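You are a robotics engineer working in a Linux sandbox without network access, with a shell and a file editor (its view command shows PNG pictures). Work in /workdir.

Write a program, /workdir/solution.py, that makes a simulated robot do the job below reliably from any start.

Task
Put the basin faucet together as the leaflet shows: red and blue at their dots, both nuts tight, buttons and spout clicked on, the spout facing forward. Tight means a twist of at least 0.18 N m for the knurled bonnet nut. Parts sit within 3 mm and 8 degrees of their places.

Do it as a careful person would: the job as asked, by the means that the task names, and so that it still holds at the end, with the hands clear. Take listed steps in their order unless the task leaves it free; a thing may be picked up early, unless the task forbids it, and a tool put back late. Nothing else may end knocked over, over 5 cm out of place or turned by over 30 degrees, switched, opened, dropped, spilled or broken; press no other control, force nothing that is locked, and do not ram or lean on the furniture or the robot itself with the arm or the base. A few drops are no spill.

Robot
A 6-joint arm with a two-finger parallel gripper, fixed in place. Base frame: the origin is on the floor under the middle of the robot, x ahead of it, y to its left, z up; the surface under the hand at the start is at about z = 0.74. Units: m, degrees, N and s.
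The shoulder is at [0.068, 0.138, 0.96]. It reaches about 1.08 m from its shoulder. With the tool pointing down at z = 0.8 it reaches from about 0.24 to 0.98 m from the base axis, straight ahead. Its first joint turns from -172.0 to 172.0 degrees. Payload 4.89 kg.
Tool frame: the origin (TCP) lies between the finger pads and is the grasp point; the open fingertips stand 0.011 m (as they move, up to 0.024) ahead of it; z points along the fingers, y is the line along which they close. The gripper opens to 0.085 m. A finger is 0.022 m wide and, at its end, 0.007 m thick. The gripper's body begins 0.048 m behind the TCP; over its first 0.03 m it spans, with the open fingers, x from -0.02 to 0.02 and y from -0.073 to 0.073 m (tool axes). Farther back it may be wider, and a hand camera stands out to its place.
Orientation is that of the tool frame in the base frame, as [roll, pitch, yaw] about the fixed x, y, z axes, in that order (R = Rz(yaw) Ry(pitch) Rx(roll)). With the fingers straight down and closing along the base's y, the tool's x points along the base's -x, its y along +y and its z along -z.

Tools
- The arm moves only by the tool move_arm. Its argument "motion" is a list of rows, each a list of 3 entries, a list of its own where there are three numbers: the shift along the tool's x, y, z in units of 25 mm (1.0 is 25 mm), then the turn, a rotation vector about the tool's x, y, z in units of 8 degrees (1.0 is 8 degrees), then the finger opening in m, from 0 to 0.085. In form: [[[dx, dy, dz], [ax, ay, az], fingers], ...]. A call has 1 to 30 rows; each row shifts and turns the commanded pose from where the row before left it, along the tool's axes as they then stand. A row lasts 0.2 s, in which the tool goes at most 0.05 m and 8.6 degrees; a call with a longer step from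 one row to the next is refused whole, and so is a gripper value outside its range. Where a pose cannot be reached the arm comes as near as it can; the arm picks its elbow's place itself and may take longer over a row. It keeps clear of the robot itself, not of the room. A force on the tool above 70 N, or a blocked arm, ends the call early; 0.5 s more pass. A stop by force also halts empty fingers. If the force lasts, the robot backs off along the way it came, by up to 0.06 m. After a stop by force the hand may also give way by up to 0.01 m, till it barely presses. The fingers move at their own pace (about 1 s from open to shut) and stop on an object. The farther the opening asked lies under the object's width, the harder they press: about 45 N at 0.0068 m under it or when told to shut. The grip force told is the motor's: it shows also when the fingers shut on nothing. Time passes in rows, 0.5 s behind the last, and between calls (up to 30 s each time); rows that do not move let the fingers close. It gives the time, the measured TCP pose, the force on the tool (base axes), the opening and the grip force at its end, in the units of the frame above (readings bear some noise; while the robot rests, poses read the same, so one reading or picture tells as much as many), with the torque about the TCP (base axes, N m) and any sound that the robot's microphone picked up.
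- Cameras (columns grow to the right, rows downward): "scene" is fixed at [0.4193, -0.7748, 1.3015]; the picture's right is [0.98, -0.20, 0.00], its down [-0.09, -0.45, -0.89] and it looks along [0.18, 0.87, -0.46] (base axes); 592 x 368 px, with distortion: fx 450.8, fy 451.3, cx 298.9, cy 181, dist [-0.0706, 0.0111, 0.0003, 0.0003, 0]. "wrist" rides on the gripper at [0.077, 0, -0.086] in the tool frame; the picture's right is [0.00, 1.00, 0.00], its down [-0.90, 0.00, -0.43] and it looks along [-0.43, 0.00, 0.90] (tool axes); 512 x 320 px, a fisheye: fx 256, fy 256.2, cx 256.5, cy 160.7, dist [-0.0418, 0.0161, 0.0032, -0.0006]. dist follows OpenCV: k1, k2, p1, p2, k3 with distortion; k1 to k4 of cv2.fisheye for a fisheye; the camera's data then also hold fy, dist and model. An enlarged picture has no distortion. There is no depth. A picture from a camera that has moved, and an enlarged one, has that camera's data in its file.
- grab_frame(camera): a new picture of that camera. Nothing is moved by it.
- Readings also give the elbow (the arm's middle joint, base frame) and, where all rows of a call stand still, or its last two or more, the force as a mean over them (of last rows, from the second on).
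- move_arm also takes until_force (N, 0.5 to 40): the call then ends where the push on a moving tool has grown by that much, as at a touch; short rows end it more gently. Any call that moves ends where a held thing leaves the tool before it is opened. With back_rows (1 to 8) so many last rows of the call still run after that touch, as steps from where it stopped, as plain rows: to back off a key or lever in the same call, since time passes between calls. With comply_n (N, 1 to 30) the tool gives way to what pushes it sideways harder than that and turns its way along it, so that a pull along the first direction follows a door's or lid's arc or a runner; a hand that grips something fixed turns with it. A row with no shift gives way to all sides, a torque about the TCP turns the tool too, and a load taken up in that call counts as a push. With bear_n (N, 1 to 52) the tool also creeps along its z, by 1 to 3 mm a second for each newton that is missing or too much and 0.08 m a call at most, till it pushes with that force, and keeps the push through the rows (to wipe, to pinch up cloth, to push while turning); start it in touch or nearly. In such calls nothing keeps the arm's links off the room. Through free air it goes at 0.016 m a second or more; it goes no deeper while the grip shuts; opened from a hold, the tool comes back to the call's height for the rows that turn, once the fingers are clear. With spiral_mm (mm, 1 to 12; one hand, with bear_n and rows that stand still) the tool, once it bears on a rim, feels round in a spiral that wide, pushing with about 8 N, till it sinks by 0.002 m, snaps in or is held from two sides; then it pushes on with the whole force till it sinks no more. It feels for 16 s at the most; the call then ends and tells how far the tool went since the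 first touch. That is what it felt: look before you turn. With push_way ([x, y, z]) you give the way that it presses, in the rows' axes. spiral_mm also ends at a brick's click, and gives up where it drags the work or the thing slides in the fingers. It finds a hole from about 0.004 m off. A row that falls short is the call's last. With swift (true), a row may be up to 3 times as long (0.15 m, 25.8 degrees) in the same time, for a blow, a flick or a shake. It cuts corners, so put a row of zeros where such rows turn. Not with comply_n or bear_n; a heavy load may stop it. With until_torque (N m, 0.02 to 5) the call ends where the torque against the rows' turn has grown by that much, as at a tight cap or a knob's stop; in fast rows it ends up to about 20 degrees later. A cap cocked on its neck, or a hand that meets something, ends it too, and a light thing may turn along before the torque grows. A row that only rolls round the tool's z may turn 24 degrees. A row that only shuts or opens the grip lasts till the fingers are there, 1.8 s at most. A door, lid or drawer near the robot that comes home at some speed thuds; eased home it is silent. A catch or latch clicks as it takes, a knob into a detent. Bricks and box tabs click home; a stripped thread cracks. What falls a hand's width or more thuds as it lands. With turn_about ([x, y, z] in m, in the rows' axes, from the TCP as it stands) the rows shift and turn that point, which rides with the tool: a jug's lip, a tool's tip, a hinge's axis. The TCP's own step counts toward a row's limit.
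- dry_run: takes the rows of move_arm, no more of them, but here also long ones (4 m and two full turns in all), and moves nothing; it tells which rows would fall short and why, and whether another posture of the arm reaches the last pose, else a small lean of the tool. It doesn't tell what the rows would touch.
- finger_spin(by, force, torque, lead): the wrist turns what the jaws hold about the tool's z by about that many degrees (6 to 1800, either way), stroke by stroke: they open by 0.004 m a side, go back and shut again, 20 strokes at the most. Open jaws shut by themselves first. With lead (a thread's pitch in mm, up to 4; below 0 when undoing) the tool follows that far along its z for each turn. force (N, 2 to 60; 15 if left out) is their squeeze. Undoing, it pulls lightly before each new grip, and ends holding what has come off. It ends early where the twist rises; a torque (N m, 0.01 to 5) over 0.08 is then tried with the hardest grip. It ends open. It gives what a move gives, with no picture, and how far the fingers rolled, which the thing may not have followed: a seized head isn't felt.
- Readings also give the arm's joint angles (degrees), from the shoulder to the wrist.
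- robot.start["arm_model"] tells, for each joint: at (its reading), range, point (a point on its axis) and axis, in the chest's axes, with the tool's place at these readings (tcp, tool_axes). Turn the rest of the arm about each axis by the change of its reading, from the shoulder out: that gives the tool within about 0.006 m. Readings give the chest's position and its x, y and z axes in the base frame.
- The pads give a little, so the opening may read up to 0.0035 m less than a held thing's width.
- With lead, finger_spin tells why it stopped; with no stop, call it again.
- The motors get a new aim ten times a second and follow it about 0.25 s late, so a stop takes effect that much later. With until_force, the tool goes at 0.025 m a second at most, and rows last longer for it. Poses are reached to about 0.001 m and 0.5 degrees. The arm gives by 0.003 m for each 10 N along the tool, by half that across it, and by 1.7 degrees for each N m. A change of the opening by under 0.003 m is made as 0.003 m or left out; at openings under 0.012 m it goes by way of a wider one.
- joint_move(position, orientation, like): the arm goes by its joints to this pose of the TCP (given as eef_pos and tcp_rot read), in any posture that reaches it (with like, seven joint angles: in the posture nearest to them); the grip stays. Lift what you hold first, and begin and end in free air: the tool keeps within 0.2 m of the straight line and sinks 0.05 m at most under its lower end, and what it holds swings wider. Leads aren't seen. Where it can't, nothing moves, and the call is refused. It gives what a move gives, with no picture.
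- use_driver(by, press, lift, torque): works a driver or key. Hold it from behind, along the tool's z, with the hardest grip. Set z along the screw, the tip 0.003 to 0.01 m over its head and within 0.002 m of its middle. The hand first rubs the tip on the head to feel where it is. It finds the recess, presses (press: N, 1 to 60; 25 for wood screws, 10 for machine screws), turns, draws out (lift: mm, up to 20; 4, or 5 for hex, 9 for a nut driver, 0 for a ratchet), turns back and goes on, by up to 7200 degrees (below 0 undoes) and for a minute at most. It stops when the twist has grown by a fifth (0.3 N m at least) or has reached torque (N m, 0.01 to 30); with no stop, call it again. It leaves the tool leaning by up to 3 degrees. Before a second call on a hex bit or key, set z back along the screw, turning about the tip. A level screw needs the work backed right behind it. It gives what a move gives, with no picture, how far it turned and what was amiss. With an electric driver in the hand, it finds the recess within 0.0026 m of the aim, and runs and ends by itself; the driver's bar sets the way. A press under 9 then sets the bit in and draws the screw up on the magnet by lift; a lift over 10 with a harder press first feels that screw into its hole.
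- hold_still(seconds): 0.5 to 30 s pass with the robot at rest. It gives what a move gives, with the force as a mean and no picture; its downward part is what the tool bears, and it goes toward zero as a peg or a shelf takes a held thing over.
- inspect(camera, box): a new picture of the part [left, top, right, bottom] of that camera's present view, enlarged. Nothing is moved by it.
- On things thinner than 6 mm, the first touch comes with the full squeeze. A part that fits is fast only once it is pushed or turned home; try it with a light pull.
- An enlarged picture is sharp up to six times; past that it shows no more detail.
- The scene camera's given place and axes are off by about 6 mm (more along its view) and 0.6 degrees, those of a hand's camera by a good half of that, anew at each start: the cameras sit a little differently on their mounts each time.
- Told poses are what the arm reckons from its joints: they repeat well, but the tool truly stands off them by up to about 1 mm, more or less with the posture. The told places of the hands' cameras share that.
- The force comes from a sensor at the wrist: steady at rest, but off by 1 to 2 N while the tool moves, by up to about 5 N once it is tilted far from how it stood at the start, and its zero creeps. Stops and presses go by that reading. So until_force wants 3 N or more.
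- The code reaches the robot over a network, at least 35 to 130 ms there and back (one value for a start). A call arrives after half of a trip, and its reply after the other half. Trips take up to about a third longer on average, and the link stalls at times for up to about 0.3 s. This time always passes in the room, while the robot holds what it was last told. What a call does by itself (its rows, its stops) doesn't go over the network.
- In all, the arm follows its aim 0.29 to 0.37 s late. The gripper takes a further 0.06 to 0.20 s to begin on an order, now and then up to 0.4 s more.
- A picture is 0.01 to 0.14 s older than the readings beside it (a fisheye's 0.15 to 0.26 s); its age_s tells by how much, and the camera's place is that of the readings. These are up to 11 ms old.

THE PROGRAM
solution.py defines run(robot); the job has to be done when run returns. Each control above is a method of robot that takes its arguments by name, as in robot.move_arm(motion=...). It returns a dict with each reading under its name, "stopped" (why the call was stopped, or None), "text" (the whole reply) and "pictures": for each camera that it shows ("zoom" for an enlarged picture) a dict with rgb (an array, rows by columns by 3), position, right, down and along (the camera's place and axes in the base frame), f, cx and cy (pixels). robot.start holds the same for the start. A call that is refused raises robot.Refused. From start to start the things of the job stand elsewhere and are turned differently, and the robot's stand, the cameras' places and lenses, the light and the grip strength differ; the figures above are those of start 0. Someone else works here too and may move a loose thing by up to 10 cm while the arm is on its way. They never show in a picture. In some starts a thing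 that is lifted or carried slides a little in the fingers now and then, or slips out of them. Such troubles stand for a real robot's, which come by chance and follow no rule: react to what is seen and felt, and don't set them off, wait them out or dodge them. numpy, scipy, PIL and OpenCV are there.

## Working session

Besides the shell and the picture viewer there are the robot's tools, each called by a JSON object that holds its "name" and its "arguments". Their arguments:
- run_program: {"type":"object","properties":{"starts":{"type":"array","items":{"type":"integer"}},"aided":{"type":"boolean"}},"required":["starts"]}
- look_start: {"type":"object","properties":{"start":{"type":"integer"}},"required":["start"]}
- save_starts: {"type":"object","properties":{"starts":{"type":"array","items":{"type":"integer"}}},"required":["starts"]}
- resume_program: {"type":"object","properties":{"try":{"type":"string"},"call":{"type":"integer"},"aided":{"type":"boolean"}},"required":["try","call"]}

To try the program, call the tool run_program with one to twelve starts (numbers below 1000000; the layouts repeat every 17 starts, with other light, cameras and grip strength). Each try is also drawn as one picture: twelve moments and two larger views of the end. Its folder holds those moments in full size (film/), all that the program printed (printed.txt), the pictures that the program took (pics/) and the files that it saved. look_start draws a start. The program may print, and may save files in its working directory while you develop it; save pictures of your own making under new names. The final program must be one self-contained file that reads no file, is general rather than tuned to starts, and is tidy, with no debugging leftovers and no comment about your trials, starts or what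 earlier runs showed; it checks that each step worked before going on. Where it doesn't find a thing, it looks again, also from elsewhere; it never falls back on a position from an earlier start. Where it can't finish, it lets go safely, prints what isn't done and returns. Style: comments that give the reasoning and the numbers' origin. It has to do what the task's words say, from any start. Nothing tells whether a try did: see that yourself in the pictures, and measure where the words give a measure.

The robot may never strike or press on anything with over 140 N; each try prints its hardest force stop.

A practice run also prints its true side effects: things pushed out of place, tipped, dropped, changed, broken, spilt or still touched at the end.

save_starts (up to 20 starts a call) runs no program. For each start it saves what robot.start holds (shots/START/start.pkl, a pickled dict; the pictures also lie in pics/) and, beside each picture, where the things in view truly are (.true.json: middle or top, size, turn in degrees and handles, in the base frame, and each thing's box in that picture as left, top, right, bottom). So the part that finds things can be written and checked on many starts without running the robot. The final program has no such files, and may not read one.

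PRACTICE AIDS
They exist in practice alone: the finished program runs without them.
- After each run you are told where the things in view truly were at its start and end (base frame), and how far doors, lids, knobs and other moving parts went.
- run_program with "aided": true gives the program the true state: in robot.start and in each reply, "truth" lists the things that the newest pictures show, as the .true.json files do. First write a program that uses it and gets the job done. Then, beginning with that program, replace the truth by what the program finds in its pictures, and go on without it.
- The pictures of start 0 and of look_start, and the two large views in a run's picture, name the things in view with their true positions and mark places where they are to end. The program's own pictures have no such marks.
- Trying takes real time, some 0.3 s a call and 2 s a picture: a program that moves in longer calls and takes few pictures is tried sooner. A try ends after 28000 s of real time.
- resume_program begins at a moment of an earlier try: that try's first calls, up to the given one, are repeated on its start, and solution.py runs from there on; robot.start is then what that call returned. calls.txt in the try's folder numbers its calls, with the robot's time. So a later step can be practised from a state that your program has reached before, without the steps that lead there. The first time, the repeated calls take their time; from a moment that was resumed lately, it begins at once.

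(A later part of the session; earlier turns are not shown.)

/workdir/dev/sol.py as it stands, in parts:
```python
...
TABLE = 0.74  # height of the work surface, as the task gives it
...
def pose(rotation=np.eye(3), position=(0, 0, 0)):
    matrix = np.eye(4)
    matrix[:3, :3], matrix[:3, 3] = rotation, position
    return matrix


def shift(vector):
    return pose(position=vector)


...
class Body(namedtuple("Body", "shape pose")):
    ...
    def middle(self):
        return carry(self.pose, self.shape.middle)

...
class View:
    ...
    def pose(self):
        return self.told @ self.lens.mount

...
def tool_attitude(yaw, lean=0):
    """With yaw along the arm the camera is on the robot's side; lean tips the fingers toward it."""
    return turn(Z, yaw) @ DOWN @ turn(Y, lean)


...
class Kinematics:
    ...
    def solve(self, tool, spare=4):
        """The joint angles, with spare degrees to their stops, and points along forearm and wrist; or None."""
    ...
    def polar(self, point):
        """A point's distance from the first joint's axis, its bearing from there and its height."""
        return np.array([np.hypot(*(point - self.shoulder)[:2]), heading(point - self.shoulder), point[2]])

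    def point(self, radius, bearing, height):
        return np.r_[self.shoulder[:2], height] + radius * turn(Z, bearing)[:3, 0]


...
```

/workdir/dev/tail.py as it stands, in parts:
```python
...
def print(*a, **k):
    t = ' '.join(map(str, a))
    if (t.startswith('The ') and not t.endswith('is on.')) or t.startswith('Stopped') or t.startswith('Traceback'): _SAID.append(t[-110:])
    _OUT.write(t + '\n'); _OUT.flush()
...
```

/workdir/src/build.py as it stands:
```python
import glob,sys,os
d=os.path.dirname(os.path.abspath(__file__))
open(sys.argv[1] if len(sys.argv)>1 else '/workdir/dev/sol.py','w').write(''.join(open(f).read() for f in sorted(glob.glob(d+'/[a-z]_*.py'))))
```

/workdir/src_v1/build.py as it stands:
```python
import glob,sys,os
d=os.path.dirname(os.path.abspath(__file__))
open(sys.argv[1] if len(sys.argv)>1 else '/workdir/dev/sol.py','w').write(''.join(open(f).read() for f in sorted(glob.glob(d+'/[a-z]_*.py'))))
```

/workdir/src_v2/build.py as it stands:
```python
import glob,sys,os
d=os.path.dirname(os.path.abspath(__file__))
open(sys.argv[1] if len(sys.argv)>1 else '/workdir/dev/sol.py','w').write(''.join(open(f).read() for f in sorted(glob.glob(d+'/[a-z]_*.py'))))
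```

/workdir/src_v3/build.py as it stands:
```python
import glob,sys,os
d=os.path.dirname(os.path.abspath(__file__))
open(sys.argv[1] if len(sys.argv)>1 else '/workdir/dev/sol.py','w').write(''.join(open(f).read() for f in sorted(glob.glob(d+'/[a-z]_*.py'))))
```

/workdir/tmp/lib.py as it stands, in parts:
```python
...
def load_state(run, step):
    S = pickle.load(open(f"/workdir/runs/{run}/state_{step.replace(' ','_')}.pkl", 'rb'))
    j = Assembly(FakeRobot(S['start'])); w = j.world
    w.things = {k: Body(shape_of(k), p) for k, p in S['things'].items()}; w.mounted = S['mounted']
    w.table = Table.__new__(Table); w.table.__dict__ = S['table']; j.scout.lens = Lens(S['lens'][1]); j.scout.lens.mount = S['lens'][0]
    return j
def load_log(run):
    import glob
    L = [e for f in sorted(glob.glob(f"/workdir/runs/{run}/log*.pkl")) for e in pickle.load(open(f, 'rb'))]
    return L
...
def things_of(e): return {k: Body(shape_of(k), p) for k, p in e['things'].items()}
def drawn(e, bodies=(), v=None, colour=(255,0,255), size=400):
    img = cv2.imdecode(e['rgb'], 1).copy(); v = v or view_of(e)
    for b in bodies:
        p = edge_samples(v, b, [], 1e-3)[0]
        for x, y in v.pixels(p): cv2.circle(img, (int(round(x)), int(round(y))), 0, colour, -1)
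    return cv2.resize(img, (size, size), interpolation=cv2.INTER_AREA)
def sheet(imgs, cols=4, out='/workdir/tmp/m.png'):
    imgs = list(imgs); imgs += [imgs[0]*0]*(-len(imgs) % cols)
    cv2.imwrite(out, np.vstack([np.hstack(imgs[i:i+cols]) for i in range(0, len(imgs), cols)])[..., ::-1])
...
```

{"name": "run_program", "arguments": {"starts": [194,195,196,197], "aided": true}}

```text
start 194: the program ran to its end; ended at 1456 s after 727 calls; force stops 0; side effects: none; picture: runs/033_start194/film.png
truly, at the start (base frame, m): red valve cartridge middle [0.831, 0.281, 0.77], turned 151.0 degrees; chrome valve cover middle [0.167, 0.563, 0.76], turned 113.0 degrees; cross handle middle [0.395, 0.731, 0.748], turned -45.0 degrees; blue valve cartridge middle [0.413, 0.584, 0.77], turned -140.0 degrees; chrome valve cover middle [0.809, 0.16, 0.76], turned 43.0 degrees; cross handle middle [0.732, 0.469, 0.748], turned -40.0 degrees; black spout seal middle [0.881, 0.327, 0.744], turned 98.0 degrees; drain lift rod middle [0.506, 0.62, 0.793], turned -17.0 degrees; knurled bonnet nut middle [0.385, 0.523, 0.748], turned 30.0 degrees; red index button middle [0.463, 0.532, 0.746], turned 126.0 degrees; knurled bonnet nut middle [0.942, 0.392, 0.748], turned 57.0 degrees; blue index button middle [0.829, 0.394, 0.746], turned -141.0 degrees; faucet spout middle [0.66, 0.55, 0.753], turned -43.0 degrees; spout rest middle [0.586, 0.596, 0.768], turned -17.0 degrees
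truly, at the end (base frame, m): red valve cartridge middle [0.658, 0.176, 0.77], turned 90.0 degrees; chrome valve cover middle [0.167, 0.563, 0.76], turned 113.0 degrees; cross handle middle [0.365, 0.734, 0.748], turned 52.0 degrees; blue valve cartridge middle [0.413, 0.584, 0.77], turned -140.0 degrees; chrome valve cover middle [0.791, 0.12, 0.76], turned 16.0 degrees; cross handle middle [0.565, 0.29, 0.748], turned 51.0 degrees; black spout seal middle [0.519, 0.33, 0.744], turned -5.0 degrees; drain lift rod middle [0.644, 0.423, 0.813], turned 159.0 degrees; knurled bonnet nut middle [0.387, 0.522, 0.748], turned 24.0 degrees; red index button middle [0.286, 0.805, 0.749], turned -39.0 degrees; knurled bonnet nut middle [0.942, 0.392, 0.748], turned 57.0 degrees; blue index button middle [0.216, 0.723, 0.746], turned -119.0 degrees; faucet spout middle [0.66, 0.55, 0.753], turned -43.0 degrees; spout rest middle [0.586, 0.596, 0.768], turned -17.0 degrees
The hot cartridge 0.0 1.0 ok; The hot nut 1.0 ok; The hot cover -1.0 0.0 1.0 ok; The hot handle 1.0 ok; The cold handle 1.0 ok; e is no wa -0.0 there is no wa -0.0 there is no wa -0.0 there is no wa -0.0 there is no wa -0.0 there is no wa; The cold button 1.0 ok; The seal 1.0 ok; The lift rod: it finds nothing to rest on.; The lift rod 0.1 ok
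END mounted 1 t 1455.4 calls 727 pics 201 cpu 271

start 195: the program ran to its end; ended at 1369 s after 701 calls; force stops 0; side effects: none; picture: runs/033_start195/film.png
truly, at the start (base frame, m): red valve cartridge middle [0.511, 0.659, 0.77], turned -120.0 degrees; chrome valve cover middle [0.147, 0.669, 0.76], turned -174.0 degrees; cross handle middle [0.185, 0.832, 0.748], turned 28.0 degrees; blue valve cartridge middle [0.15, 0.604, 0.77], turned -75.0 degrees; chrome valve cover middle [0.609, 0.436, 0.76], turned 71.0 degrees; cross handle middle [0.73, 0.672, 0.748], turned -9.0 degrees; black spout seal middle [0.558, 0.736, 0.744], turned -165.0 degrees; drain lift rod middle [0.248, 0.743, 0.793], turned 1.0 degrees; knurled bonnet nut middle [0.127, 0.393, 0.748], turned -39.0 degrees; red index button middle [0.223, 0.506, 0.746], turned -76.0 degrees; knurled bonnet nut middle [0.68, 0.578, 0.748], turned -96.0 degrees; blue index button middle [0.635, 0.684, 0.746], turned -12.0 degrees; faucet spout middle [0.36, 0.694, 0.76], turned -78.0 degrees
truly, at the end (base frame, m): red valve cartridge middle [0.457, 0.418, 0.77], turned 88.0 degrees; chrome valve cover middle [0.017, 0.666, 0.76], turned 27.0 degrees; cross handle middle [-0.135, 0.762, 0.748], turned 174.0 degrees; blue valve cartridge middle [0.15, 0.604, 0.77], turned -75.0 degrees; chrome valve cover middle [0.609, 0.436, 0.76], turned 71.0 degrees; cross handle middle [0.73, 0.672, 0.748], turned -9.0 degrees; black spout seal middle [-0.134, 0.63, 0.744], turned -159.0 degrees; drain lift rod middle [0.45, 0.623, 0.813], turned -76.0 degrees; knurled bonnet nut middle [0.069, 0.526, 0.748], turned 0.0 degrees; red index button middle [-0.08, 0.465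, 0.75], turned 144.0 degrees; knurled bonnet nut middle [0.331, 0.461, 0.748], turned -136.0 degrees; blue index button middle [0.635, 0.684, 0.746], turned -12.0 degrees; faucet spout middle [0.36, 0.694, 0.76], turned -78.0 degrees; spout rest middle [0.333, 0.744, 0.768], turned 1.0 degrees; leaflet middle [0.528, 0.92, 0.873], turned -2.0 degrees
The hot cartridge -0.2 -0.0 1.0 ok; The hot nut 1.0 ok; The cold nut 1.0 ok; The hot cover -1.0 -0.0 1.0 ok; The hot handle 1.0 ok; e is no wa -0.2 there is no wa -0.2 there is no wa -0.3 there is no wa -0.2 there is no wa -0.2 there is no wa; The cold button 1.0 ok; The seal 1.0 ok; The lift rod 0.1 ok
END mounted 1 t 1369.1 calls 701 pics 194 cpu 243

start 196: the program ran to its end; ended at 2219 s after 1176 calls; force stops 0; side effects: none; picture: runs/033_start196/film.png
truly, at the start (base frame, m): red valve cartridge middle [0.284, 0.563, 0.77], turned -164.0 degrees; chrome valve cover middle [-0.06, 0.652, 0.76], turned -138.0 degrees; cross handle middle [-0.037, 0.897, 0.748], turned 157.0 degrees; blue valve cartridge middle [0.08, 0.625, 0.77], turned 141.0 degrees; chrome valve cover middle [0.638, 0.775, 0.76], turned 37.0 degrees; cross handle middle [0.528, 0.574, 0.748], turned 142.0 degrees; black spout seal middle [0.059, 0.735, 0.744], turned -149.0 degrees; drain lift rod middle [0.05, 0.803, 0.793], turned 7.0 degrees; knurled bonnet nut middle [-0.045, 0.543, 0.748], turned 24.0 degrees; red index button middle [0.119, 0.723, 0.746], turned 32.0 degrees; knurled bonnet nut middle [0.594, 0.672, 0.748], turned -96.0 degrees; blue index button middle [0.536, 0.794, 0.746], turned 100.0 degrees; faucet spout middle [0.232, 0.804, 0.759], turned -20.0 degrees
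truly, at the end (base frame, m): red valve cartridge middle [0.162, 0.492, 0.77], turned -178.0 degrees; chrome valve cover middle [-0.176, 0.502, 0.76], turned -126.0 degrees; cross handle middle [-0.076, 0.798, 0.748], turned 163.0 degrees; blue valve cartridge middle [0.08, 0.625, 0.77], turned 141.0 degrees; chrome valve cover middle [0.638, 0.775, 0.76], turned 37.0 degrees; cross handle middle [0.629, 0.541, 0.748], turned -27.0 degrees; black spout seal middle [-0.256, 0.7, 0.744], turned -139.0 degrees; drain lift rod middle [0.169, 0.739, 0.745], turned -113.0 degrees; knurled bonnet nut middle [-0.034, 0.481, 0.748], turned 70.0 degrees; red index button middle [-0.096, 0.686, 0.749], turned 41.0 degrees; knurled bonnet nut middle [0.411, 0.521, 0.748], turned 144.0 degrees; blue index button middle [0.536, 0.794, 0.746], turned 100.0 degrees; faucet spout middle [0.232, 0.805, 0.759], turned -20.0 degrees; spout rest middle [0.134, 0.813, 0.768], turned 7.0 degrees; leaflet middle [0.412, 1.031, 0.873], turned 4.0 degrees
ers met something on their way.; The lift rod: the fingers met something on their way.; The lift rod: the fingers met something on their way.; The lift rod: the fingers met something on their way.; The lift rod: it is not on its seat.; The lift rod: it is no longer where it was seen.; The lift rod: there is no way to take hold of it.; The lift rod: there is no way to take hold of it.; The lift rod: there is no way to take hold of it.; The lift rod: there is no way to take hold of it.;  lift rod c 0.1 the lift rod c -0.1 there is no wa -0.1 there is no wa -0.1 there is no wa -0.1 there is no wa
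END mounted 0 t 2219.1 calls 1176 pics 342 cpu 388

start 197: the program ran to its end; ended at 2094 s after 1093 calls; force stops 0; side effects: fc button red on the floor; fc seal on the floor; picture: runs/033_start197/film.png
truly, at the start (base frame, m): red valve cartridge middle [0.272, 0.477, 0.77], turned 15.0 degrees; chrome valve cover middle [-0.236, 0.678, 0.76], turned -47.0 degrees; cross handle middle [0.022, 0.417, 0.748], turned 27.0 degrees; blue valve cartridge middle [0.311, 0.58, 0.77], turned 58.0 degrees; chrome valve cover middle [0.613, 0.834, 0.76], turned 9.0 degrees; cross handle middle [0.312, 0.725, 0.748], turned -83.0 degrees; black spout seal middle [0.406, 0.494, 0.744], turned -82.0 degrees; drain lift rod middle [0.007, 0.773, 0.793], turned 15.0 degrees; knurled bonnet nut middle [-0.141, 0.582, 0.748], turned -18.0 degrees; red index button middle [0.014, 0.589, 0.746], turned -3.0 degrees; knurled bonnet nut middle [0.598, 0.6, 0.748], turned 82.0 degrees; blue index button middle [0.45, 0.552, 0.746], turned -12.0 degrees; faucet spout middle [0.099, 0.717, 0.753], turned 98.0 degrees; spout rest middle [0.088, 0.794, 0.768], turned 15.0 degrees
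truly, at the end (base frame, m): red valve cartridge middle [0.261, 0.523, 0.75], turned -168.0 degrees; chrome valve cover middle [-0.236, 0.678, 0.76], turned -47.0 degrees; cross handle middle [0.022, 0.418, 0.748], turned 27.0 degrees; blue valve cartridge middle [0.311, 0.58, 0.77], turned 58.0 degrees; chrome valve cover middle [0.613, 0.834, 0.76], turned 9.0 degrees; cross handle middle [-0.156, 0.499, 0.748], turned 88.0 degrees; drain lift rod middle [0.013, 0.387, 0.745], turned -90.0 degrees; knurled bonnet nut middle [-0.11, 0.591, 0.748], turned -119.0 degrees; knurled bonnet nut middle [0.602, 0.552, 0.748], turned 48.0 degrees; blue index button middle [0.45, 0.552, 0.746], turned -12.0 degrees; faucet spout middle [0.099, 0.717, 0.753], turned 98.0 degrees; leaflet middle [0.256, 0.995, 0.873], turned 13.0 degrees; spout rest middle [0.088, 0.794, 0.768], turned 15.0 degrees
0 there is no wa 1.0 there is no wa 1.0 there is no wa 1.0 there is no wa 1.0 there is no wa; The hot button it is nowhere ; The cold button 1.0 ok;  there is no wa 1.0 there is no wa 1.0 there is no wa 1.0 there is no wa 1.0 there is no wa 1.0 there is no wa; The lift rod: it finds nothing to rest on.; The lift rod: it slipped out of the fingers.; The lift rod: it is no longer where it was seen.; The lift rod: there is no way to take hold of it.; The lift rod: there is no way to take hold of it.; The lift rod: there is no way to take hold of it.; The lift rod 0.1 the lift rod c it is nowhere 
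END mounted 0 t 2094.2 calls 1093 pics 332 cpu 446
```

```bash
cd /workdir; ls runs/033_start194; for s in 194 195 196 197; do echo == $s; grep "^The\|^skip\|^prep" runs/033_start$s/trace.txt | cut -c1-150; done
```

```text
calls.txt
film
film.png
log0.pkl
log1.pkl
log2.pkl
pics
printed.txt
solution.py
state_cold_button.pkl
state_cold_handle.pkl
state_cold_nut.pkl
state_hot_button.pkl
state_hot_cartridge.pkl
state_hot_cover.pkl
state_hot_handle.pkl
state_hot_nut.pkl
state_lift_rod.pkl
state_seal.pkl
trace.txt
== 194
The hot cartridge 0.0 1.0 ok
prep failed hot nut it slipped out of the fingers
The hot nut 1.0 ok
skip cold nut
The hot cover -1.0 0.0 1.0 ok
The hot handle 1.0 ok
The cold handle 1.0 ok
The hot button 0.0 there is no wa -0.0 there is no wa -0.0 there is no wa -0.0 there is no wa -0.0 there is no wa -0.0 there is no wa
The cold button 1.0 ok
The seal 1.0 ok
The lift rod: it finds nothing to rest on.
The lift rod is on.
The lift rod 0.1 ok
== 195
The hot cartridge -0.2 -0.0 1.0 ok
The hot nut 1.0 ok
The cold nut 1.0 ok
The hot cover -1.0 -0.0 1.0 ok
The hot handle 1.0 ok
skip cold handle
The hot button -0.2 there is no wa -0.2 there is no wa -0.2 there is no wa -0.3 there is no wa -0.2 there is no wa -0.2 there is no wa
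prep failed cold button the fingers met something on their way
The cold button 1.0 ok
The seal 1.0 ok
The lift rod is on.
The lift rod 0.1 ok
== 196
The hot cartridge -0.1 there is no wa -0.1 there is no wa -0.1 -0.0 it is no longe 0.0 1.0 ok
The hot nut 1.0 ok
The cold nut 1.0 ok
The hot cover -0.0 1.0 ok
The hot handle 1.0 ok
The cold handle 1.0 ok
The hot button -0.0 there is no wa 0.0 there is no wa 0.0 there is no wa -0.0 there is no wa -0.0 there is no wa -0.0 there is no wa
skip cold button
The seal 1.0 ok
The lift rod: it is no longer where it was seen.
The lift rod: the fingers met something on their way.
The lift rod: the fingers met something on their way.
The lift rod: the fingers met something on their way.
The lift rod: the fingers met something on their way.
The lift rod: the fingers met something on their way.
The lift rod: it is not on its seat.
The lift rod: it is no longer where it was seen.
The lift rod: there is no way to take hold of it.
The lift rod: there is no way to take hold of it.
The lift rod: there is no way to take hold of it.
The lift rod: there is no way to take hold of it.
The lift rod 0.1 the lift rod c 0.1 the lift rod c -0.1 there is no wa -0.1 there is no wa -0.1 there is no wa -0.1 there is no wa
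== 197
The hot cartridge 0.0 there is no wa 0.0 there is no wa -0.0 there is no wa 0.0 there is no wa -0.0 there is no wa 0.0 there is no wa
The hot nut 1.0 ok
The cold nut 1.0 ok
skip hot cover
The hot handle 1.0 there is no wa 1.0 there is no wa 1.0 there is no wa 1.0 there is no wa 1.0 there is no wa 1.0 there is no wa
skip cold handle
The hot button it is nowhere 
prep failed cold button the fingers met something on their way
The cold button 1.0 ok
The seal 1.0 there is no wa 1.0 there is no wa 1.0 there is no wa 1.0 there is no wa 1.0 there is no wa 1.0 there is no wa
The lift rod: it finds nothing to rest on.
The lift rod: it slipped out of the fingers.
The lift rod: it is no longer where it was seen.
The lift rod: there is no way to take hold of it.
The lift rod: there is no way to take hold of it.
The lift rod: there is no way to take hold of it.
The lift rod 0.1 the lift rod c it is nowhere 
```

```bash
cd /workdir; grep "^truth" runs/033_start194/trace.txt | head -8 | cut -c1-300; dev/tr 033_start194 "hot button" "cold button" | grep -v "plan:" | head -30;  dev/tr 033_start194 "lift rod" | grep -v "plan:.* -> $" | head -70
```

```text
truth [(None, [0.02, 0.02, 0.061], {'yaw': 119.0, 'tilt': 90, 'foot_top_z': [0.737, 0.763]})]
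truth [(None, [0.02, 0.02, 0.061], {'yaw': 90.0, 'tilt': 0, 'foot_top_z': [0.74, 0.801]})]
truth [(None, [0.036, 0.036, 0.016], {'yaw': 24.0, 'tilt': 0, 'foot_top_z': [0.74, 0.756]})]
truth [(None, [0.044, 0.044, 0.041], {'yaw': 162.0, 'tilt': 180, 'foot_top_z': [0.74, 0.781]})]
truth [(None, [0.044, 0.044, 0.041], {'yaw': -90.0, 'tilt': 90, 'foot_top_z': [0.732, 0.792]})]
truth [(None, [0.044, 0.044, 0.041], {'yaw': 16.0, 'tilt': 0, 'foot_top_z': [0.74, 0.781]})]
truth [(None, [0.057, 0.057, 0.016], {'yaw': 51.0, 'tilt': 0, 'foot_top_z': [0.74, 0.756]})]
truth [(None, [0.057, 0.057, 0.016], {'yaw': 52.0, 'tilt': 0, 'foot_top_z': [0.74, 0.756]})]
==== hot button #382
 fit refit (0.821,<button [463.49 532.37 5.4 ] up1.00 yaw0 err[ 0.5 0.4 -0.6]>)
 804.4 #388 p106 confirm:hot button -> True <button [463.49 532.37 5.4 ] up1.00 yaw0 err[ 0.5 0.4 -0.6]>
 fit close_on (0.917,<button [463.13 532.33 5.4 ] up1.00 yaw0 err[ 0.1 0.3 -0.6]>)
 812.8 #392 p107 feel:7 -> False tip 3.2 F[-0.8 0.5 -0.2] w0.0364 g0.0 
 815.1 #393 p107 close_on:hot button -> [ 0.31 0. 26. ] axis[ 0. 0. -57.3] <button [463.37 532.06 5.4 ] up1.00 yaw-0 err[ 0.4 0.1 -0.6]>
 818.4 #394 p107 feel:14 -> False held@[-211.47 25. 49.1 ] F[-0.8 0. -0.7] w0.0175 g35.2 
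 !! move_arm thud None
 830.5 #399 p107 feel:12 -> False tip 130.3 F[-5. -1.8 -3.5] w0.0355 g0.0 
 855.1 #414 p112 search:hot button,0.6,0.2 -> 0.75 <button [286.75 805.61 8.01] up0.00 yaw141 err[ 0.7 0.6 -1. ]>
 fit refit (0.819,<button [286.2 805.83 7.79] up0.01 yaw141 err[ 0.2 0.8 -1.2]>)
 fit refit (0.799,<button [286.41 805.76 8.4 ] up0.03 yaw140 err[ 0.4 0.8 -0.6]>)
 fit refit (0.549,<button [286.5 806.06 5.4 ] up1.00 yaw-0 err[ 0.5 1.1 -3.6]>)
 fit refit (0.769,<button [286.35 805.74 8.58] up0.05 yaw140 err[ 0.3 0.7 -0.4]>)
 fit refit (0.57,<button [286.45 805.94 5.4 ] up-1.00 yaw-0 err[ 0.4 0.9 -3.6]>)
 882.9 #432 p118 confirm:hot button -> True <button [286.41 805.76 8.4 ] up0.03 yaw140 err[ 0.4 0.8 -0.6]>
truth [(None, [0.018, 0.018, 0.012], {'yaw': -39.0, 'tilt': 90, 'foot_top_z': [0.736, 0.762]})]
setback hot button there is no way to take hold of it
 fit refit (0.884,<button [286.39 805.61 9.04] up-0.01 yaw142 err[0.4 0.6 0. ]>)
 fit refit (0.87,<button [286.44 805.67 8.76] up-0.01 yaw142 err[ 0.4 0.7 -0.2]>)
 fit refit (0.541,<button [287.61 806.37 5.4 ] up1.00 yaw-0 err[ 1.6 1.4 -3.6]>)
 fit refit (0.799,<button [286.4 805.61 8.84] up0.07 yaw136 err[ 0.4 0.6 -0.2]>)
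 fit refit (0.579,<button [287.56 806.42 5.4 ] up-1.00 yaw0 err[ 1.6 1.4 -3.6]>)
 912.1 #450 p124 confirm:hot button -> True <button [286.44 805.67 8.76] up-0.01 yaw142 err[ 0.4 0.7 -0.2]>
truth [(None, [0.018, 0.018, 0.012], {'yaw': -39.0, 'tilt': 90, 'foot_top_z': [0.736, 0.762]})]
setback hot button there is no way to take hold of it
 fit refit (0.812,<button [286.36 805.6 8.48] up-0.01 yaw142 err[ 0.4 0.6 -0.5]>)
 fit refit (0.849,<button [286.44 805.86 8.32] up-0.03 yaw143 err[ 0.4 0.9 -0.7]>)
 fit refit (0.538,<button [286.73 805.96 5.4 ] up1.00 yaw-0 err[ 0.7 1. -3.6]>)
 fit refit (0.837,<button [286.43 805.83 8.31] up-0.03 yaw144 err[ 0.4 0.8 -0.7]>)
==== lift rod #599
 fit refit (0.834,<rod [506.68 620.23 52.99] up1.00 yaw-17 err[ 0.7 0.2 -0. ]>)
1200.3 #605 p170 confirm:lift rod -> True <rod [506.68 620.23 52.99] up1.00 yaw-17 err[ 0.7 0.2 -0. ]>
1200.3 #605 p170 plan:lift rod -> Plan(0.01 w0.032 work [ 0. 0. 88.22] z[ 0. 0. -1.]) 
 fit close_on (0.869,<rod [506.53 619.92 52.99] up1.00 yaw-17 err[ 0.5 -0.1 -0. ]>)
1207.9 #609 p171 feel:7 -> False tip 77.6 F[-1.1 -0.2 0.3] w0.0319 g0.1 
1209.4 #610 p171 close_on:lift rod -> [ 0.4 0. 88.36] axis[ 0. 0. -57.3] <rod [507. 620.54 52.99] up1.00 yaw-17 err[ 1. 0.5 -0. ]>
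1212.8 #611 p171 feel:14 -> False held@[-220.33 123.72 61.94] F[-0.5 -0.2 -1.3] w0.0139 g39.7 
1226.3 #616 p171 feel:12 -> False tip 98.9 F[-2.3 -2.7 -2.8] w0.0324 g0.1 
1252.0 #631 p176 search:lift rod,0.6,0.2 -> 0.782 <rod [ 14.45 580.92 5.02] up0.06 yaw2 err[ 0.5 -0.1 0. ]>
 fit refit (0.816,<rod [ 14.4 580.62 4.65] up0.07 yaw1 err[ 0.4 -0.4 -0.4]>)
 fit refit (0.803,<rod [ 14.21 580.71 4.74] up0.07 yaw1 err[ 0.2 -0.3 -0.3]>)
 fit refit (0.799,<rod [ 14.22 580.67 4.69] up0.07 yaw1 err[ 0.2 -0.3 -0.3]>)
1291.7 #649 p182 confirm:lift rod -> True <rod [ 14.21 580.71 4.74] up0.07 yaw1 err[ 0.2 -0.3 -0.3]>
truth [(None, [0.014, 0.014, 0.082], {'yaw': -177.0, 'tilt': 86, 'foot_top_z': [0.733, 0.758]})]
1291.7 #649 p182 plan:lift rod -> Plan(2.69 w0.032 other [-14.49 14.49 78.66] z[ 0.56 -0.56 -0.61]) 
==== lift rod #649 cpu 261
 fit refit (0.713,<rod [ 14.41 580.82 4.75] up0.07 yaw1 err[ 0.4 -0.2 -0.2]>)
 fit refit (0.75,<rod [ 14.32 580.76 4.79] up0.07 yaw1 err[ 0.3 -0.2 -0.2]>)
 fit refit (0.725,<rod [ 14.06 580.77 4.95] up0.06 yaw2 err[ 0.1 -0.2 -0.1]>)
1321.3 #667 p188 confirm:lift rod -> True <rod [ 14.32 580.76 4.79] up0.07 yaw1 err[ 0.3 -0.2 -0.2]>
1321.3 #667 p188 plan:lift rod -> Plan(2.65 w0.032 other [-13.61 13.61 81.26] z[ 0.5 -0.5 -0.71]) 
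 fit close_on (0.832,<rod [ 14.04 580.16 4.79] up0.07 yaw1 err[ 0. -0.8 -0.2]>)
1332.8 #671 p189 feel:7 -> False tip 3.9 F[-3.3 -4.4 -2.9] w0.0324 g0.1 
1335.0 #672 p189 close_on:lift rod -> [44.39 0. 71.87] axis[-40.52 0. -40.52] <rod [ 14.01 580.75 4.82] up0.07 yaw1 err[ 0. -0.3 -0.2]>
1338.5 #673 p189 feel:14 -> False held@[-643.9 -135.82 51.48] F[-3.7 -3.8 -3.7] w0.0137 g39.5 
 fit check_held (0.501,<rod [644.76 422.14 106.04] up1.00 yaw-31 err[-0.2 0.1 0. ]>)
 fit check_held (0.773,<rod [646.85 413.96 96.74] up0.99 yaw-31 err[ 1.9 -8. -9.3]>)
1348.5 #677 p190 check_held: -> [40.84 -0.02 87.79] axis[-35.26 0.08 -45.16] <rod [646.85 413.96 96.74] up0.99 yaw-31 err[ 1.9 -8. -9.3]>
1355.3 #679 p190 feel:4,0.002 -> False held@[ 0.18 27.49 26.1 ] F[1.6 1.9 1.7] w0.0137 g40.3 
The lift rod: it finds nothing to rest on.
1359.6 #681 p190 feel:14 -> False held@[ 0.39 27.42 76.3 ] F[1.8 1.7 1. ] w0.0137 g39.9 
1374.7 #684 p190 feel:4,0.002 -> False held@[-647.92 -129.48 -12.16] F[-3.6 -3.6 -2.7] w0.0137 g39.8 
1379.3 #686 p190 feel:12 -> False tip 41.6 F[-3.2 -3.8 -3. ] w0.0316 g0.1 
 fit refit (0.123,<rod [ 13.84 589.99 -4.88] up0.26 yaw-10 err[-0.2 9. -9.9]>)
 fit refit (0.2,<rod [ 13.77 590.73 -3.04] up0.23 yaw-8 err[-0.2 9.7 -8. ]>)
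 fit refit (0.714,<rod [ 13.8 580.81 4.98] up0.04 yaw4 err[-0.2 -0.2 -0. ]>)
1405.3 #704 p196 confirm:lift rod -> True <rod [ 13.8 580.81 4.98] up0.04 yaw4 err[-0.2 -0.2 -0. ]>
1405.3 #704 p196 plan:lift rod -> Plan(2.87 w0.032 other [-15.12 15.12 78.92] z[ 0.61 -0.61 -0.5 ]) 
 fit close_on (0.655,<rod [ 14.49 581.09 4.98] up0.04 yaw4 err[ 0.5 0.1 -0. ]>)
1414.5 #708 p197 feel:7 -> False tip 4.4 F[-2.9 -2.7 -2.1] w0.0319 g0.0 
1416.0 #709 p197 close_on:lift rod -> [-58.47 -0. 58.04] axis[ 49.62 0. -28.65] <rod [ 14.3 580.77 4.82] up0.05 yaw4 err[ 0.3 -0.2 -0.2]>
1419.6 #710 p197 feel:14 -> False held@[-645.39 -135.6 52.98] F[-2.6 -2.7 -2.7] w0.0137 g27.5 
 fit check_held (0.718,<rod [644.44 423.27 106.68] up1.00 yaw-31 err[ 0.4 1.3 -0.3]>)
 fit check_held (0.799,<rod [644.81 421.48 105.58] up1.00 yaw-31 err[ 0.8 -0.5 -1.4]>)
1429.7 #714 p198 check_held: -> [-57.8 -0.05 62.06] axis[ 48.16 0.03 -31.05] <rod [644.81 421.48 105.58] up1.00 yaw-31 err[ 0.8 -0.5 -1.4]>
1436.0 #716 p198 feel:4,0.002 -> True held@[-0.21 26.94 30.78] F[2.6 1.8 3.8] w0.0137 g27.5 
1440.9 #718 p198 feel:12 -> False tip 116.2 F[3.1 1.7 2.2] w0.0316 g0.1 
 fit inspect (0.852,<rod [644.52 423.6 73.02] up1.00 yaw-122 err[0.5 0.6 0. ]>)
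1455.4 #727 p201 inspect:lift rod -> True [-0.4 -0.07 0.37 0.05 0.21 0. ]
The lift rod is on.
The lift rod 0.1 ok
```

```bash
cd /workdir; for r in runs/0[23]*; do if [ -f $r/trace.txt ]; then grep "fit check_held" $r/trace.txt | paste - - | python3 -c "
import sys,re,numpy as np
for l in sys.stdin:
    e=re.findall(r'err\[([^\]]*)\]',l); s=re.findall(r'\(([0-9.]+),<(\w+)',l)
    if len(e)==2:
        a,b=(np.array(x.split(),float) for x in e)
        if max(np.linalg.norm(a),np.linalg.norm(b))>2: print('$r',s,a,b)
"; fi; done; grep -l "left the tool" runs/*/trace.txt runs/*/printed.txt; grep -B3 "left the tool" runs/0[23]*/trace.txt | cut -c1-170 | head -60
```

```text
runs/026_start31 [('0.595', 'spout'), ('0.662', 'spout')] [-0.4 -1.4 -2.2] [-0.2 -1.5 -1.4]
runs/026_start31 [('0.459', 'spout'), ('0.533', 'spout')] [3.  3.2 0.5] [  2.5   2.4 -18.1]
runs/026_start31 [('0.495', 'spout'), ('0.503', 'spout')] [-0.6  0.3 -0.6] [-1.1  1.3 -1.7]
runs/026_start39 [('0.278', 'spout'), ('0.392', 'spout')] [-0.8  0.1 -1. ] [-0.8 -0.2 -3.9]
runs/033_start194 [('0.775', 'cartridge'), ('0.872', 'cartridge')] [-0.7 -0.3  0.6] [-0.4  0.9 -1.8]
runs/033_start194 [('0.475', 'cover'), ('0.735', 'cover')] [ 0.1 -0.3 -0.2] [ 1.6 -0.1 -2.5]
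runs/033_start194 [('0.501', 'rod'), ('0.773', 'rod')] [-0.2  0.1  0. ] [ 1.9 -8.  -9.3]
runs/033_start195 [('0.773', 'cartridge'), ('0.838', 'cartridge')] [ 0.5  0.4 -0.7] [ 0.3  1.7 -1.5]
runs/033_start195 [('0.741', 'cartridge'), ('0.8', 'cartridge')] [ 0.8 -0.4 -0.3] [ 0.8  0.5 -2. ]
runs/033_start195 [('0.698', 'cover'), ('0.873', 'cover')] [ 0.2  0.2 -0.9] [-0.4  0.5 -2.2]
runs/033_start196 [('0.696', 'cartridge'), ('0.851', 'cartridge')] [-0.   1.1  0.6] [-0.1  2.  -1.6]
runs/033_start196 [('0.465', 'cover'), ('0.714', 'cover')] [-0.1 -0.2  0.1] [ 0.7  2.1 -1.3]
runs/033_start196 [('0.479', 'rod'), ('0.561', 'rod')] [-0.2  1.6 -0.4] [-4.3  2.  -1. ]
runs/033_start197 [('0.45', 'rod'), ('0.701', 'rod')] [ 211.1 -116.    50.9] [ 206.3 -118.6   42.9]
runs/033_start197 [('0.607', 'rod'), ('0.703', 'rod')] [ 212.7 -124.4   53.6] [ 212.4 -124.4   54.7]
runs/026_start25/trace.txt
runs/026_start29/trace.txt
runs/026_start31/trace.txt
runs/033_start194/trace.txt
runs/033_start197/trace.txt
runs/015_start41/printed.txt
runs/021_start7/printed.txt
runs/022_start12/printed.txt
runs/022_start7/printed.txt
runs/023_start21/printed.txt
runs/023_start35/printed.txt
runs/026_start25/trace.txt-            fit close_on (0.83,<cover [147.04 669.15  20.1 ] up1.00 yaw-0 err[0.  0.2 0.1]>)
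runs/026_start25/trace.txt- 718.4 #259 p63  feel:7 -> False tip 25.8 F[-0.1 -0.4  0.1] w0.0624 g0.0  
runs/026_start25/trace.txt- 720.4 #260 p63 close_on:hot cover ->  [ 0.02  0.   44.2 ] axis[  0.    0.  -57.3] <cover [146.14 669.72  20.1 ] up1.00 yaw-0 err[-0.9  0.7  0.
runs/026_start25/trace.txt:            !! move_arm None stopped in row 13: the held thing left the tool; the commanded pose is now the measured one
--
runs/026_start29/trace.txt-1267.5 #511 p121 bear:19 ->  tip 43.2 F[ 0.3 -1.3 11.4] w0.0216 g0.8  
runs/026_start29/trace.txt-1271.0 #512 p121 bear:26 ->  tip 43.1 F[-3.  -3.5 25.8] w0.0216 g2.6  
runs/026_start29/trace.txt-1272.2 #513 p121 unload: ->  tip 43.2 F[0.4 0.1 8.1] w0.0216 g6.0  
runs/026_start29/trace.txt:            !! move_arm None stopped in row 1: the held thing left the tool; the commanded pose is now the measured one
--
runs/026_start31/trace.txt-1189.4 #496 p118 bear:26 ->  tip 65.2 F[ 0.7  0.3 24.5] w0.0225 g2.9  
runs/026_start31/trace.txt-1192.0 #497 p118 bear:33 ->  tip 43.3 F[ 3.4  3.3 32.3] w0.022 g3.6  
runs/026_start31/trace.txt-1194.7 #498 p118 bear:40 ->  tip 43.3 F[ 1.6  3.  39.1] w0.022 g3.9  
runs/026_start31/trace.txt:            !! move_arm None stopped in row 1: the held thing left the tool; the commanded pose is now the measured one
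--
runs/033_start194/trace.txt-            fit close_on (0.932,<nut [385.34 523.03   7.7 ] up1.00 yaw0 err[ 0.3  0.  -0.3]>)
runs/033_start194/trace.txt- 355.1 #168 p49  feel:7 -> False tip 6.1 F[-0.1  0.1  0.7] w0.054 g0.0  
runs/033_start194/trace.txt- 357.4 #169 p49 close_on:hot nut ->  [ 0.32  0.   26.2 ] axis[  0.    0.  -57.3] <nut [385.26 523.49   7.7 ] up1.00 yaw0 err[ 0.3  0.5 -0.3]>
runs/033_start194/trace.txt:            !! move_arm None stopped in row 12: the held thing left the tool; the commanded pose is now the measured one
--
runs/033_start197/trace.txt-1474.5 #776 p230 bear:12 ->  held@[-2.03 32.26 46.41] F[-0.5  2.6 10.3] w0.0136 g45.6  
runs/033_start197/trace.txt-1475.4 #777 p230 unload: ->  held@[-2.02 32.84 46.39] F[-0.2  2.4  3. ] w0.0136 g45.9  
runs/033_start197/trace.txt-1476.5 #778 p230 feel:4,0.002 -> True held@[-2.02 32.84 46.39] F[-0.5  2.4  1.9] w0.0136 g46.2  in row 2: the force on the tool changed by
runs/033_start197/trace.txt:            !! move_arm None stopped in row 10: the held thing left the tool; the commanded pose is now the measured one
```

```bash
cd /workdir; cat > tmp/t.py <<'E'
exec(open('/workdir/tmp/lib.py').read())
imgs=[]
def first(L,pred,skip=0):
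    return [i for i,e in enumerate(L) if pred(e)][skip]
for run,names in (('033_start196',['hot cartridge','lift rod']),('033_start197',['hot cartridge','hot handle','seal','lift rod'])):
    L=load_log(run)
    for n in names:
        ids=[i for i,e in enumerate(L) if e['ctx'] and e['ctx'][-1]=='confirm:'+n]
        print(run,n,ids[:14],ids[-1])
        for i in (ids[3],ids[6] if n!='lift rod' else ids[-1]): imgs.append(drawn(L[i],[things_of(L[i])[n]]))
sheet(imgs)
E
python3 tmp/t.py
```

```text
033_start196 hot cartridge [27, 28, 35, 36, 37, 38, 39, 40, 41, 42, 43, 44, 45, 46] 82
033_start196 lift rod [205, 206, 213, 214, 215, 216, 217, 218, 219, 220, 221, 222, 223, 224] 341
033_start197 hot cartridge [27, 28, 35, 36, 37, 38, 39, 40, 41, 42, 43, 44, 45, 46] 70
033_start197 hot handle [93, 94, 101, 102, 103, 104, 105, 106, 107, 108, 109, 110, 111, 112] 112
033_start197 seal [146, 147, 154, 155, 156, 157, 158, 159, 173, 174, 175, 176, 177, 178] 199
033_start197 lift rod [200, 201, 208, 209, 210, 211, 212, 213, 214, 215, 216, 217, 218, 219] 331
```

View /workdir/tmp/m.png

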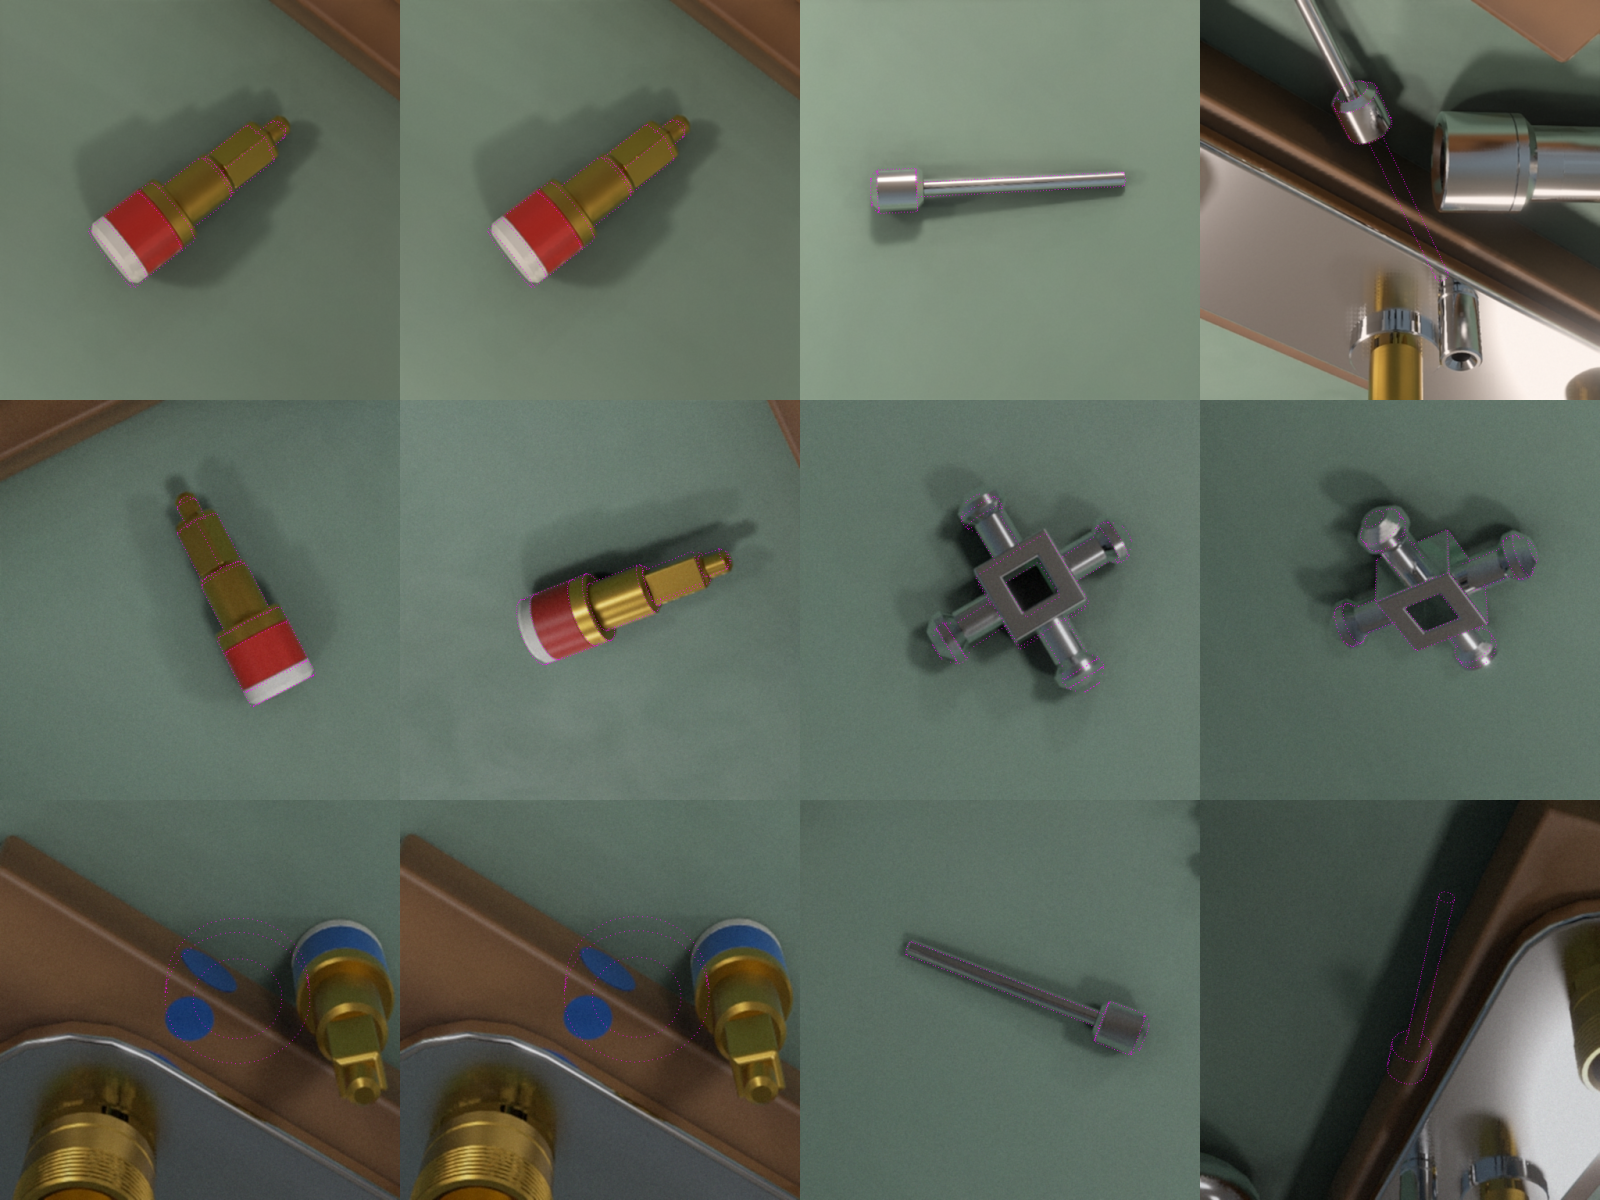

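```bash
cd /workdir; cat > tmp/t.py <<'E'
exec(open('/workdir/tmp/lib.py').read())
j=load_state('033_start197','cold handle'); k=j.arm.kinematics
for z in (0.02,0.07,0.15,0.33):
  for r in (0.3,0.35,0.4,0.45,0.5):
    old=k.ranges.copy(); k.ranges[1,0]=-90;k.ranges[2,1]=179
    s=k.solve(shift(k.point(r,90,TABLE+z))@tool_attitude(90)); print(z,r,s and s[0][1:3],end=' | '); k.ranges=old
  print()
for n,b in j.world.things.items(): print(n,b.middle()*1e3,round(b.pose[2,2],2),k.polar(b.middle())[:2])
print(j.arm.robot.start['arm_model']['range'])
E
python3 tmp/t.py; dev/tr 033_start197 "hot handle" "hot button"| head -40 | cut -c1-120
```

```text
0.02 0.3 [  8.7  155.89] | 0.02 0.35 [ 13.31 148.02] | 0.02 0.4 [ 17.61 140.16] | 0.02 0.45 [ 21.81 132.21] | 0.02 0.5 [ 25.99 124.1 ] | 
0.07 0.3 [ -5.68 153.21] | 0.07 0.35 [  2.12 145.9 ] | 0.07 0.4 [  8.46 138.39] | 0.07 0.45 [ 14.06 130.68] | 0.07 0.5 [ 19.29 122.72] | 
0.15 0.3 [-21.12 146.02] | 0.15 0.35 [-11.26 139.88] | 0.15 0.4 [ -3.14 133.18] | 0.15 0.45 [  3.93 126.04] | 0.15 0.5 [ 10.35 118.5 ] | 
0.33 0.3 [-31.73 123.1 ] | 0.33 0.35 [-23.11 118.78] | 0.33 0.4 [-15.12 113.65] | 0.33 0.45 [ -7.62 107.77] | 0.33 0.5 [ -0.47 101.18] | 
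base [224.44 621.93 770.  ] 1.0 [ 0.64 75.17]
rest [ 87.88 793.34 767.6 ] 1.0 [ 0.79 87.97]
lift rod [  6.53 772.52 791.53] 1.0 [ 0.77 93.94]
hot cover [611.54 834.14 760.1 ] 1.0 [ 1.   56.52]
cold cover [-236.35  676.85  760.1 ] 1.0 [  0.74 113.63]
hot button [ 13.72 588.   745.4 ] 1.0 [ 0.59 94.48]
cold button [448.89 551.84 745.4 ] 1.0 [ 0.68 54.81]
seal [404.74 494.   744.  ] 1.0 [ 0.6  55.08]
cold handle [ 20.62 416.98 747.7 ] 1.0 [ 0.42 95.37]
spout [ 99.18 719.37 751.77] -0.05 [ 0.72 86.87]
cold cartridge [310.15 579.36 770.  ] 1.0 [ 0.63 66.63]
hot cartridge [259.49 523.5  749.07] 0.01 [ 0.56 69.12]
hot nut [-110.91  590.57  747.7 ] 1.0 [  0.61 106.12]
cold nut [601.43 553.15 747.7 ] 1.0 [ 0.77 45.6 ]
hot handle [ 21.56 416.74 747.7 ] 1.0 [ 0.42 95.24]
[[-170.0, 170.0], [-95.0, 112.0], [0.0, 0.0], [2.0, 164.0], [-66.0, 273.0], [-170.0, 170.0], [-175.0, 175.0]]
==== hot handle #304
 fit refit (0.759,<handle [310.33 725.19 7.7 ] up1.00 yaw7 err[-1.7 0.2 -0.3]>)
 596.1 #310 p95 confirm:hot handle -> True <handle [310.33 725.19 7.7 ] up1.00 yaw7 err[-1.7 0.2 -0.3]>
 596.1 #310 p95 plan:hot handle -> Plan(0.10 w0.075 work [ 0. 0. 21.5] z[ 0. 0. -1.]) 
 fit close_on (0.767,<handle [311.2 725.51 7.7 ] up1.00 yaw7 err[-0.8 0.5 -0.3]>)
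 606.0 #314 p96 feel:7 -> False tip 5.9 F[-0.4 -0.5 0.8] w0.0752 g0.1 
 608.1 #315 p96 close_on:hot handle -> [ 0.5 0. 20.7] axis[ 0. 0. -57.3] <handle [310.46 725.18 7.7 ] up1.00 yaw8 err[-1
 611.4 #316 p96 feel:14 -> False held@[104.49 84.56 49.9 ] F[-0.1 -0.1 -0.7] w0.0568 g44.4 
 626.2 #322 p96 feel:12 -> False tip 105.8 F[ 0.1 -1.4 0.3] w0.0748 g0.0 
 651.6 #337 p101 search:hot handle,0.6,0.2 -> 0.69 <handle [ 20.26 416.45 7.7 ] up1.00 yaw29 err[-1.7 -0.6 -0.3]>
 fit refit (0.746,<handle [ 21.56 416.85 7.7 ] up1.00 yaw27 err[-0.4 -0.1 -0.3]>)
 668.5 #343 p103 confirm:hot handle -> True <handle [ 21.56 416.85 7.7 ] up1.00 yaw27 err[-0.4 -0.1 -0.3]>
truth [(None, [0.057, 0.057, 0.016], {'yaw': 27.0, 'tilt': 0, 'foot_top_z': [0.74, 0.756]})]
 668.5 #343 p103 plan:hot handle -> 
 668.5 #343 p103 plan:hot handle -> 
 668.5 #343 p103 plan:hot handle -> 
 668.5 #343 p103 plan:hot handle -> 
 668.5 #343 p103 plan:hot handle -> 
 668.5 #343 p103 plan:hot handle -> 
 668.5 #343 p103 plan:hot handle -> 
 668.5 #343 p103 plan:hot handle -> 
setback hot handle there is no way to take hold of it
 fit refit (0.773,<handle [ 21.47 416.72 7.7 ] up1.00 yaw27 err[-0.5 -0.3 -0.3]>)
 678.7 #349 p105 confirm:hot handle -> True <handle [ 21.47 416.72 7.7 ] up1.00 yaw27 err[-0.5 -0.3 -0.3]>
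truth [(None, [0.057, 0.057, 0.016], {'yaw': 27.0, 'tilt': 0, 'foot_top_z': [0.74, 0.756]})]
 678.7 #349 p105 plan:hot handle -> 
 678.7 #349 p105 plan:hot handle -> 
 678.7 #349 p105 plan:hot handle -> 
 678.7 #349 p105 plan:hot handle -> 
 678.7 #349 p105 plan:hot handle -> 
 678.7 #349 p105 plan:hot handle -> 
 678.7 #349 p105 plan:hot handle -> 
 678.7 #349 p105 plan:hot handle -> 
setback hot handle there is no way to take hold of it
 fit refit (0.763,<handle [ 21.64 416.78 7.7 ] up1.00 yaw25 err[-0.4 -0.2 -0.3]>)
 688.9 #355 p107 confirm:hot handle -> True <handle [ 21.64 416.78 7.7 ] up1.00 yaw25 err[-0.4 -0.2 -0.3]>
truth [(None, [0.057, 0.057, 0.016], {'yaw': 27.0, 'tilt': 0, 'foot_top_z': [0.74, 0.756]})]
 688.9 #355 p107 plan:hot handle -> 
 688.9 #355 p107 plan:hot handle -> 
 688.9 #355 p107 plan:hot handle -> 
```

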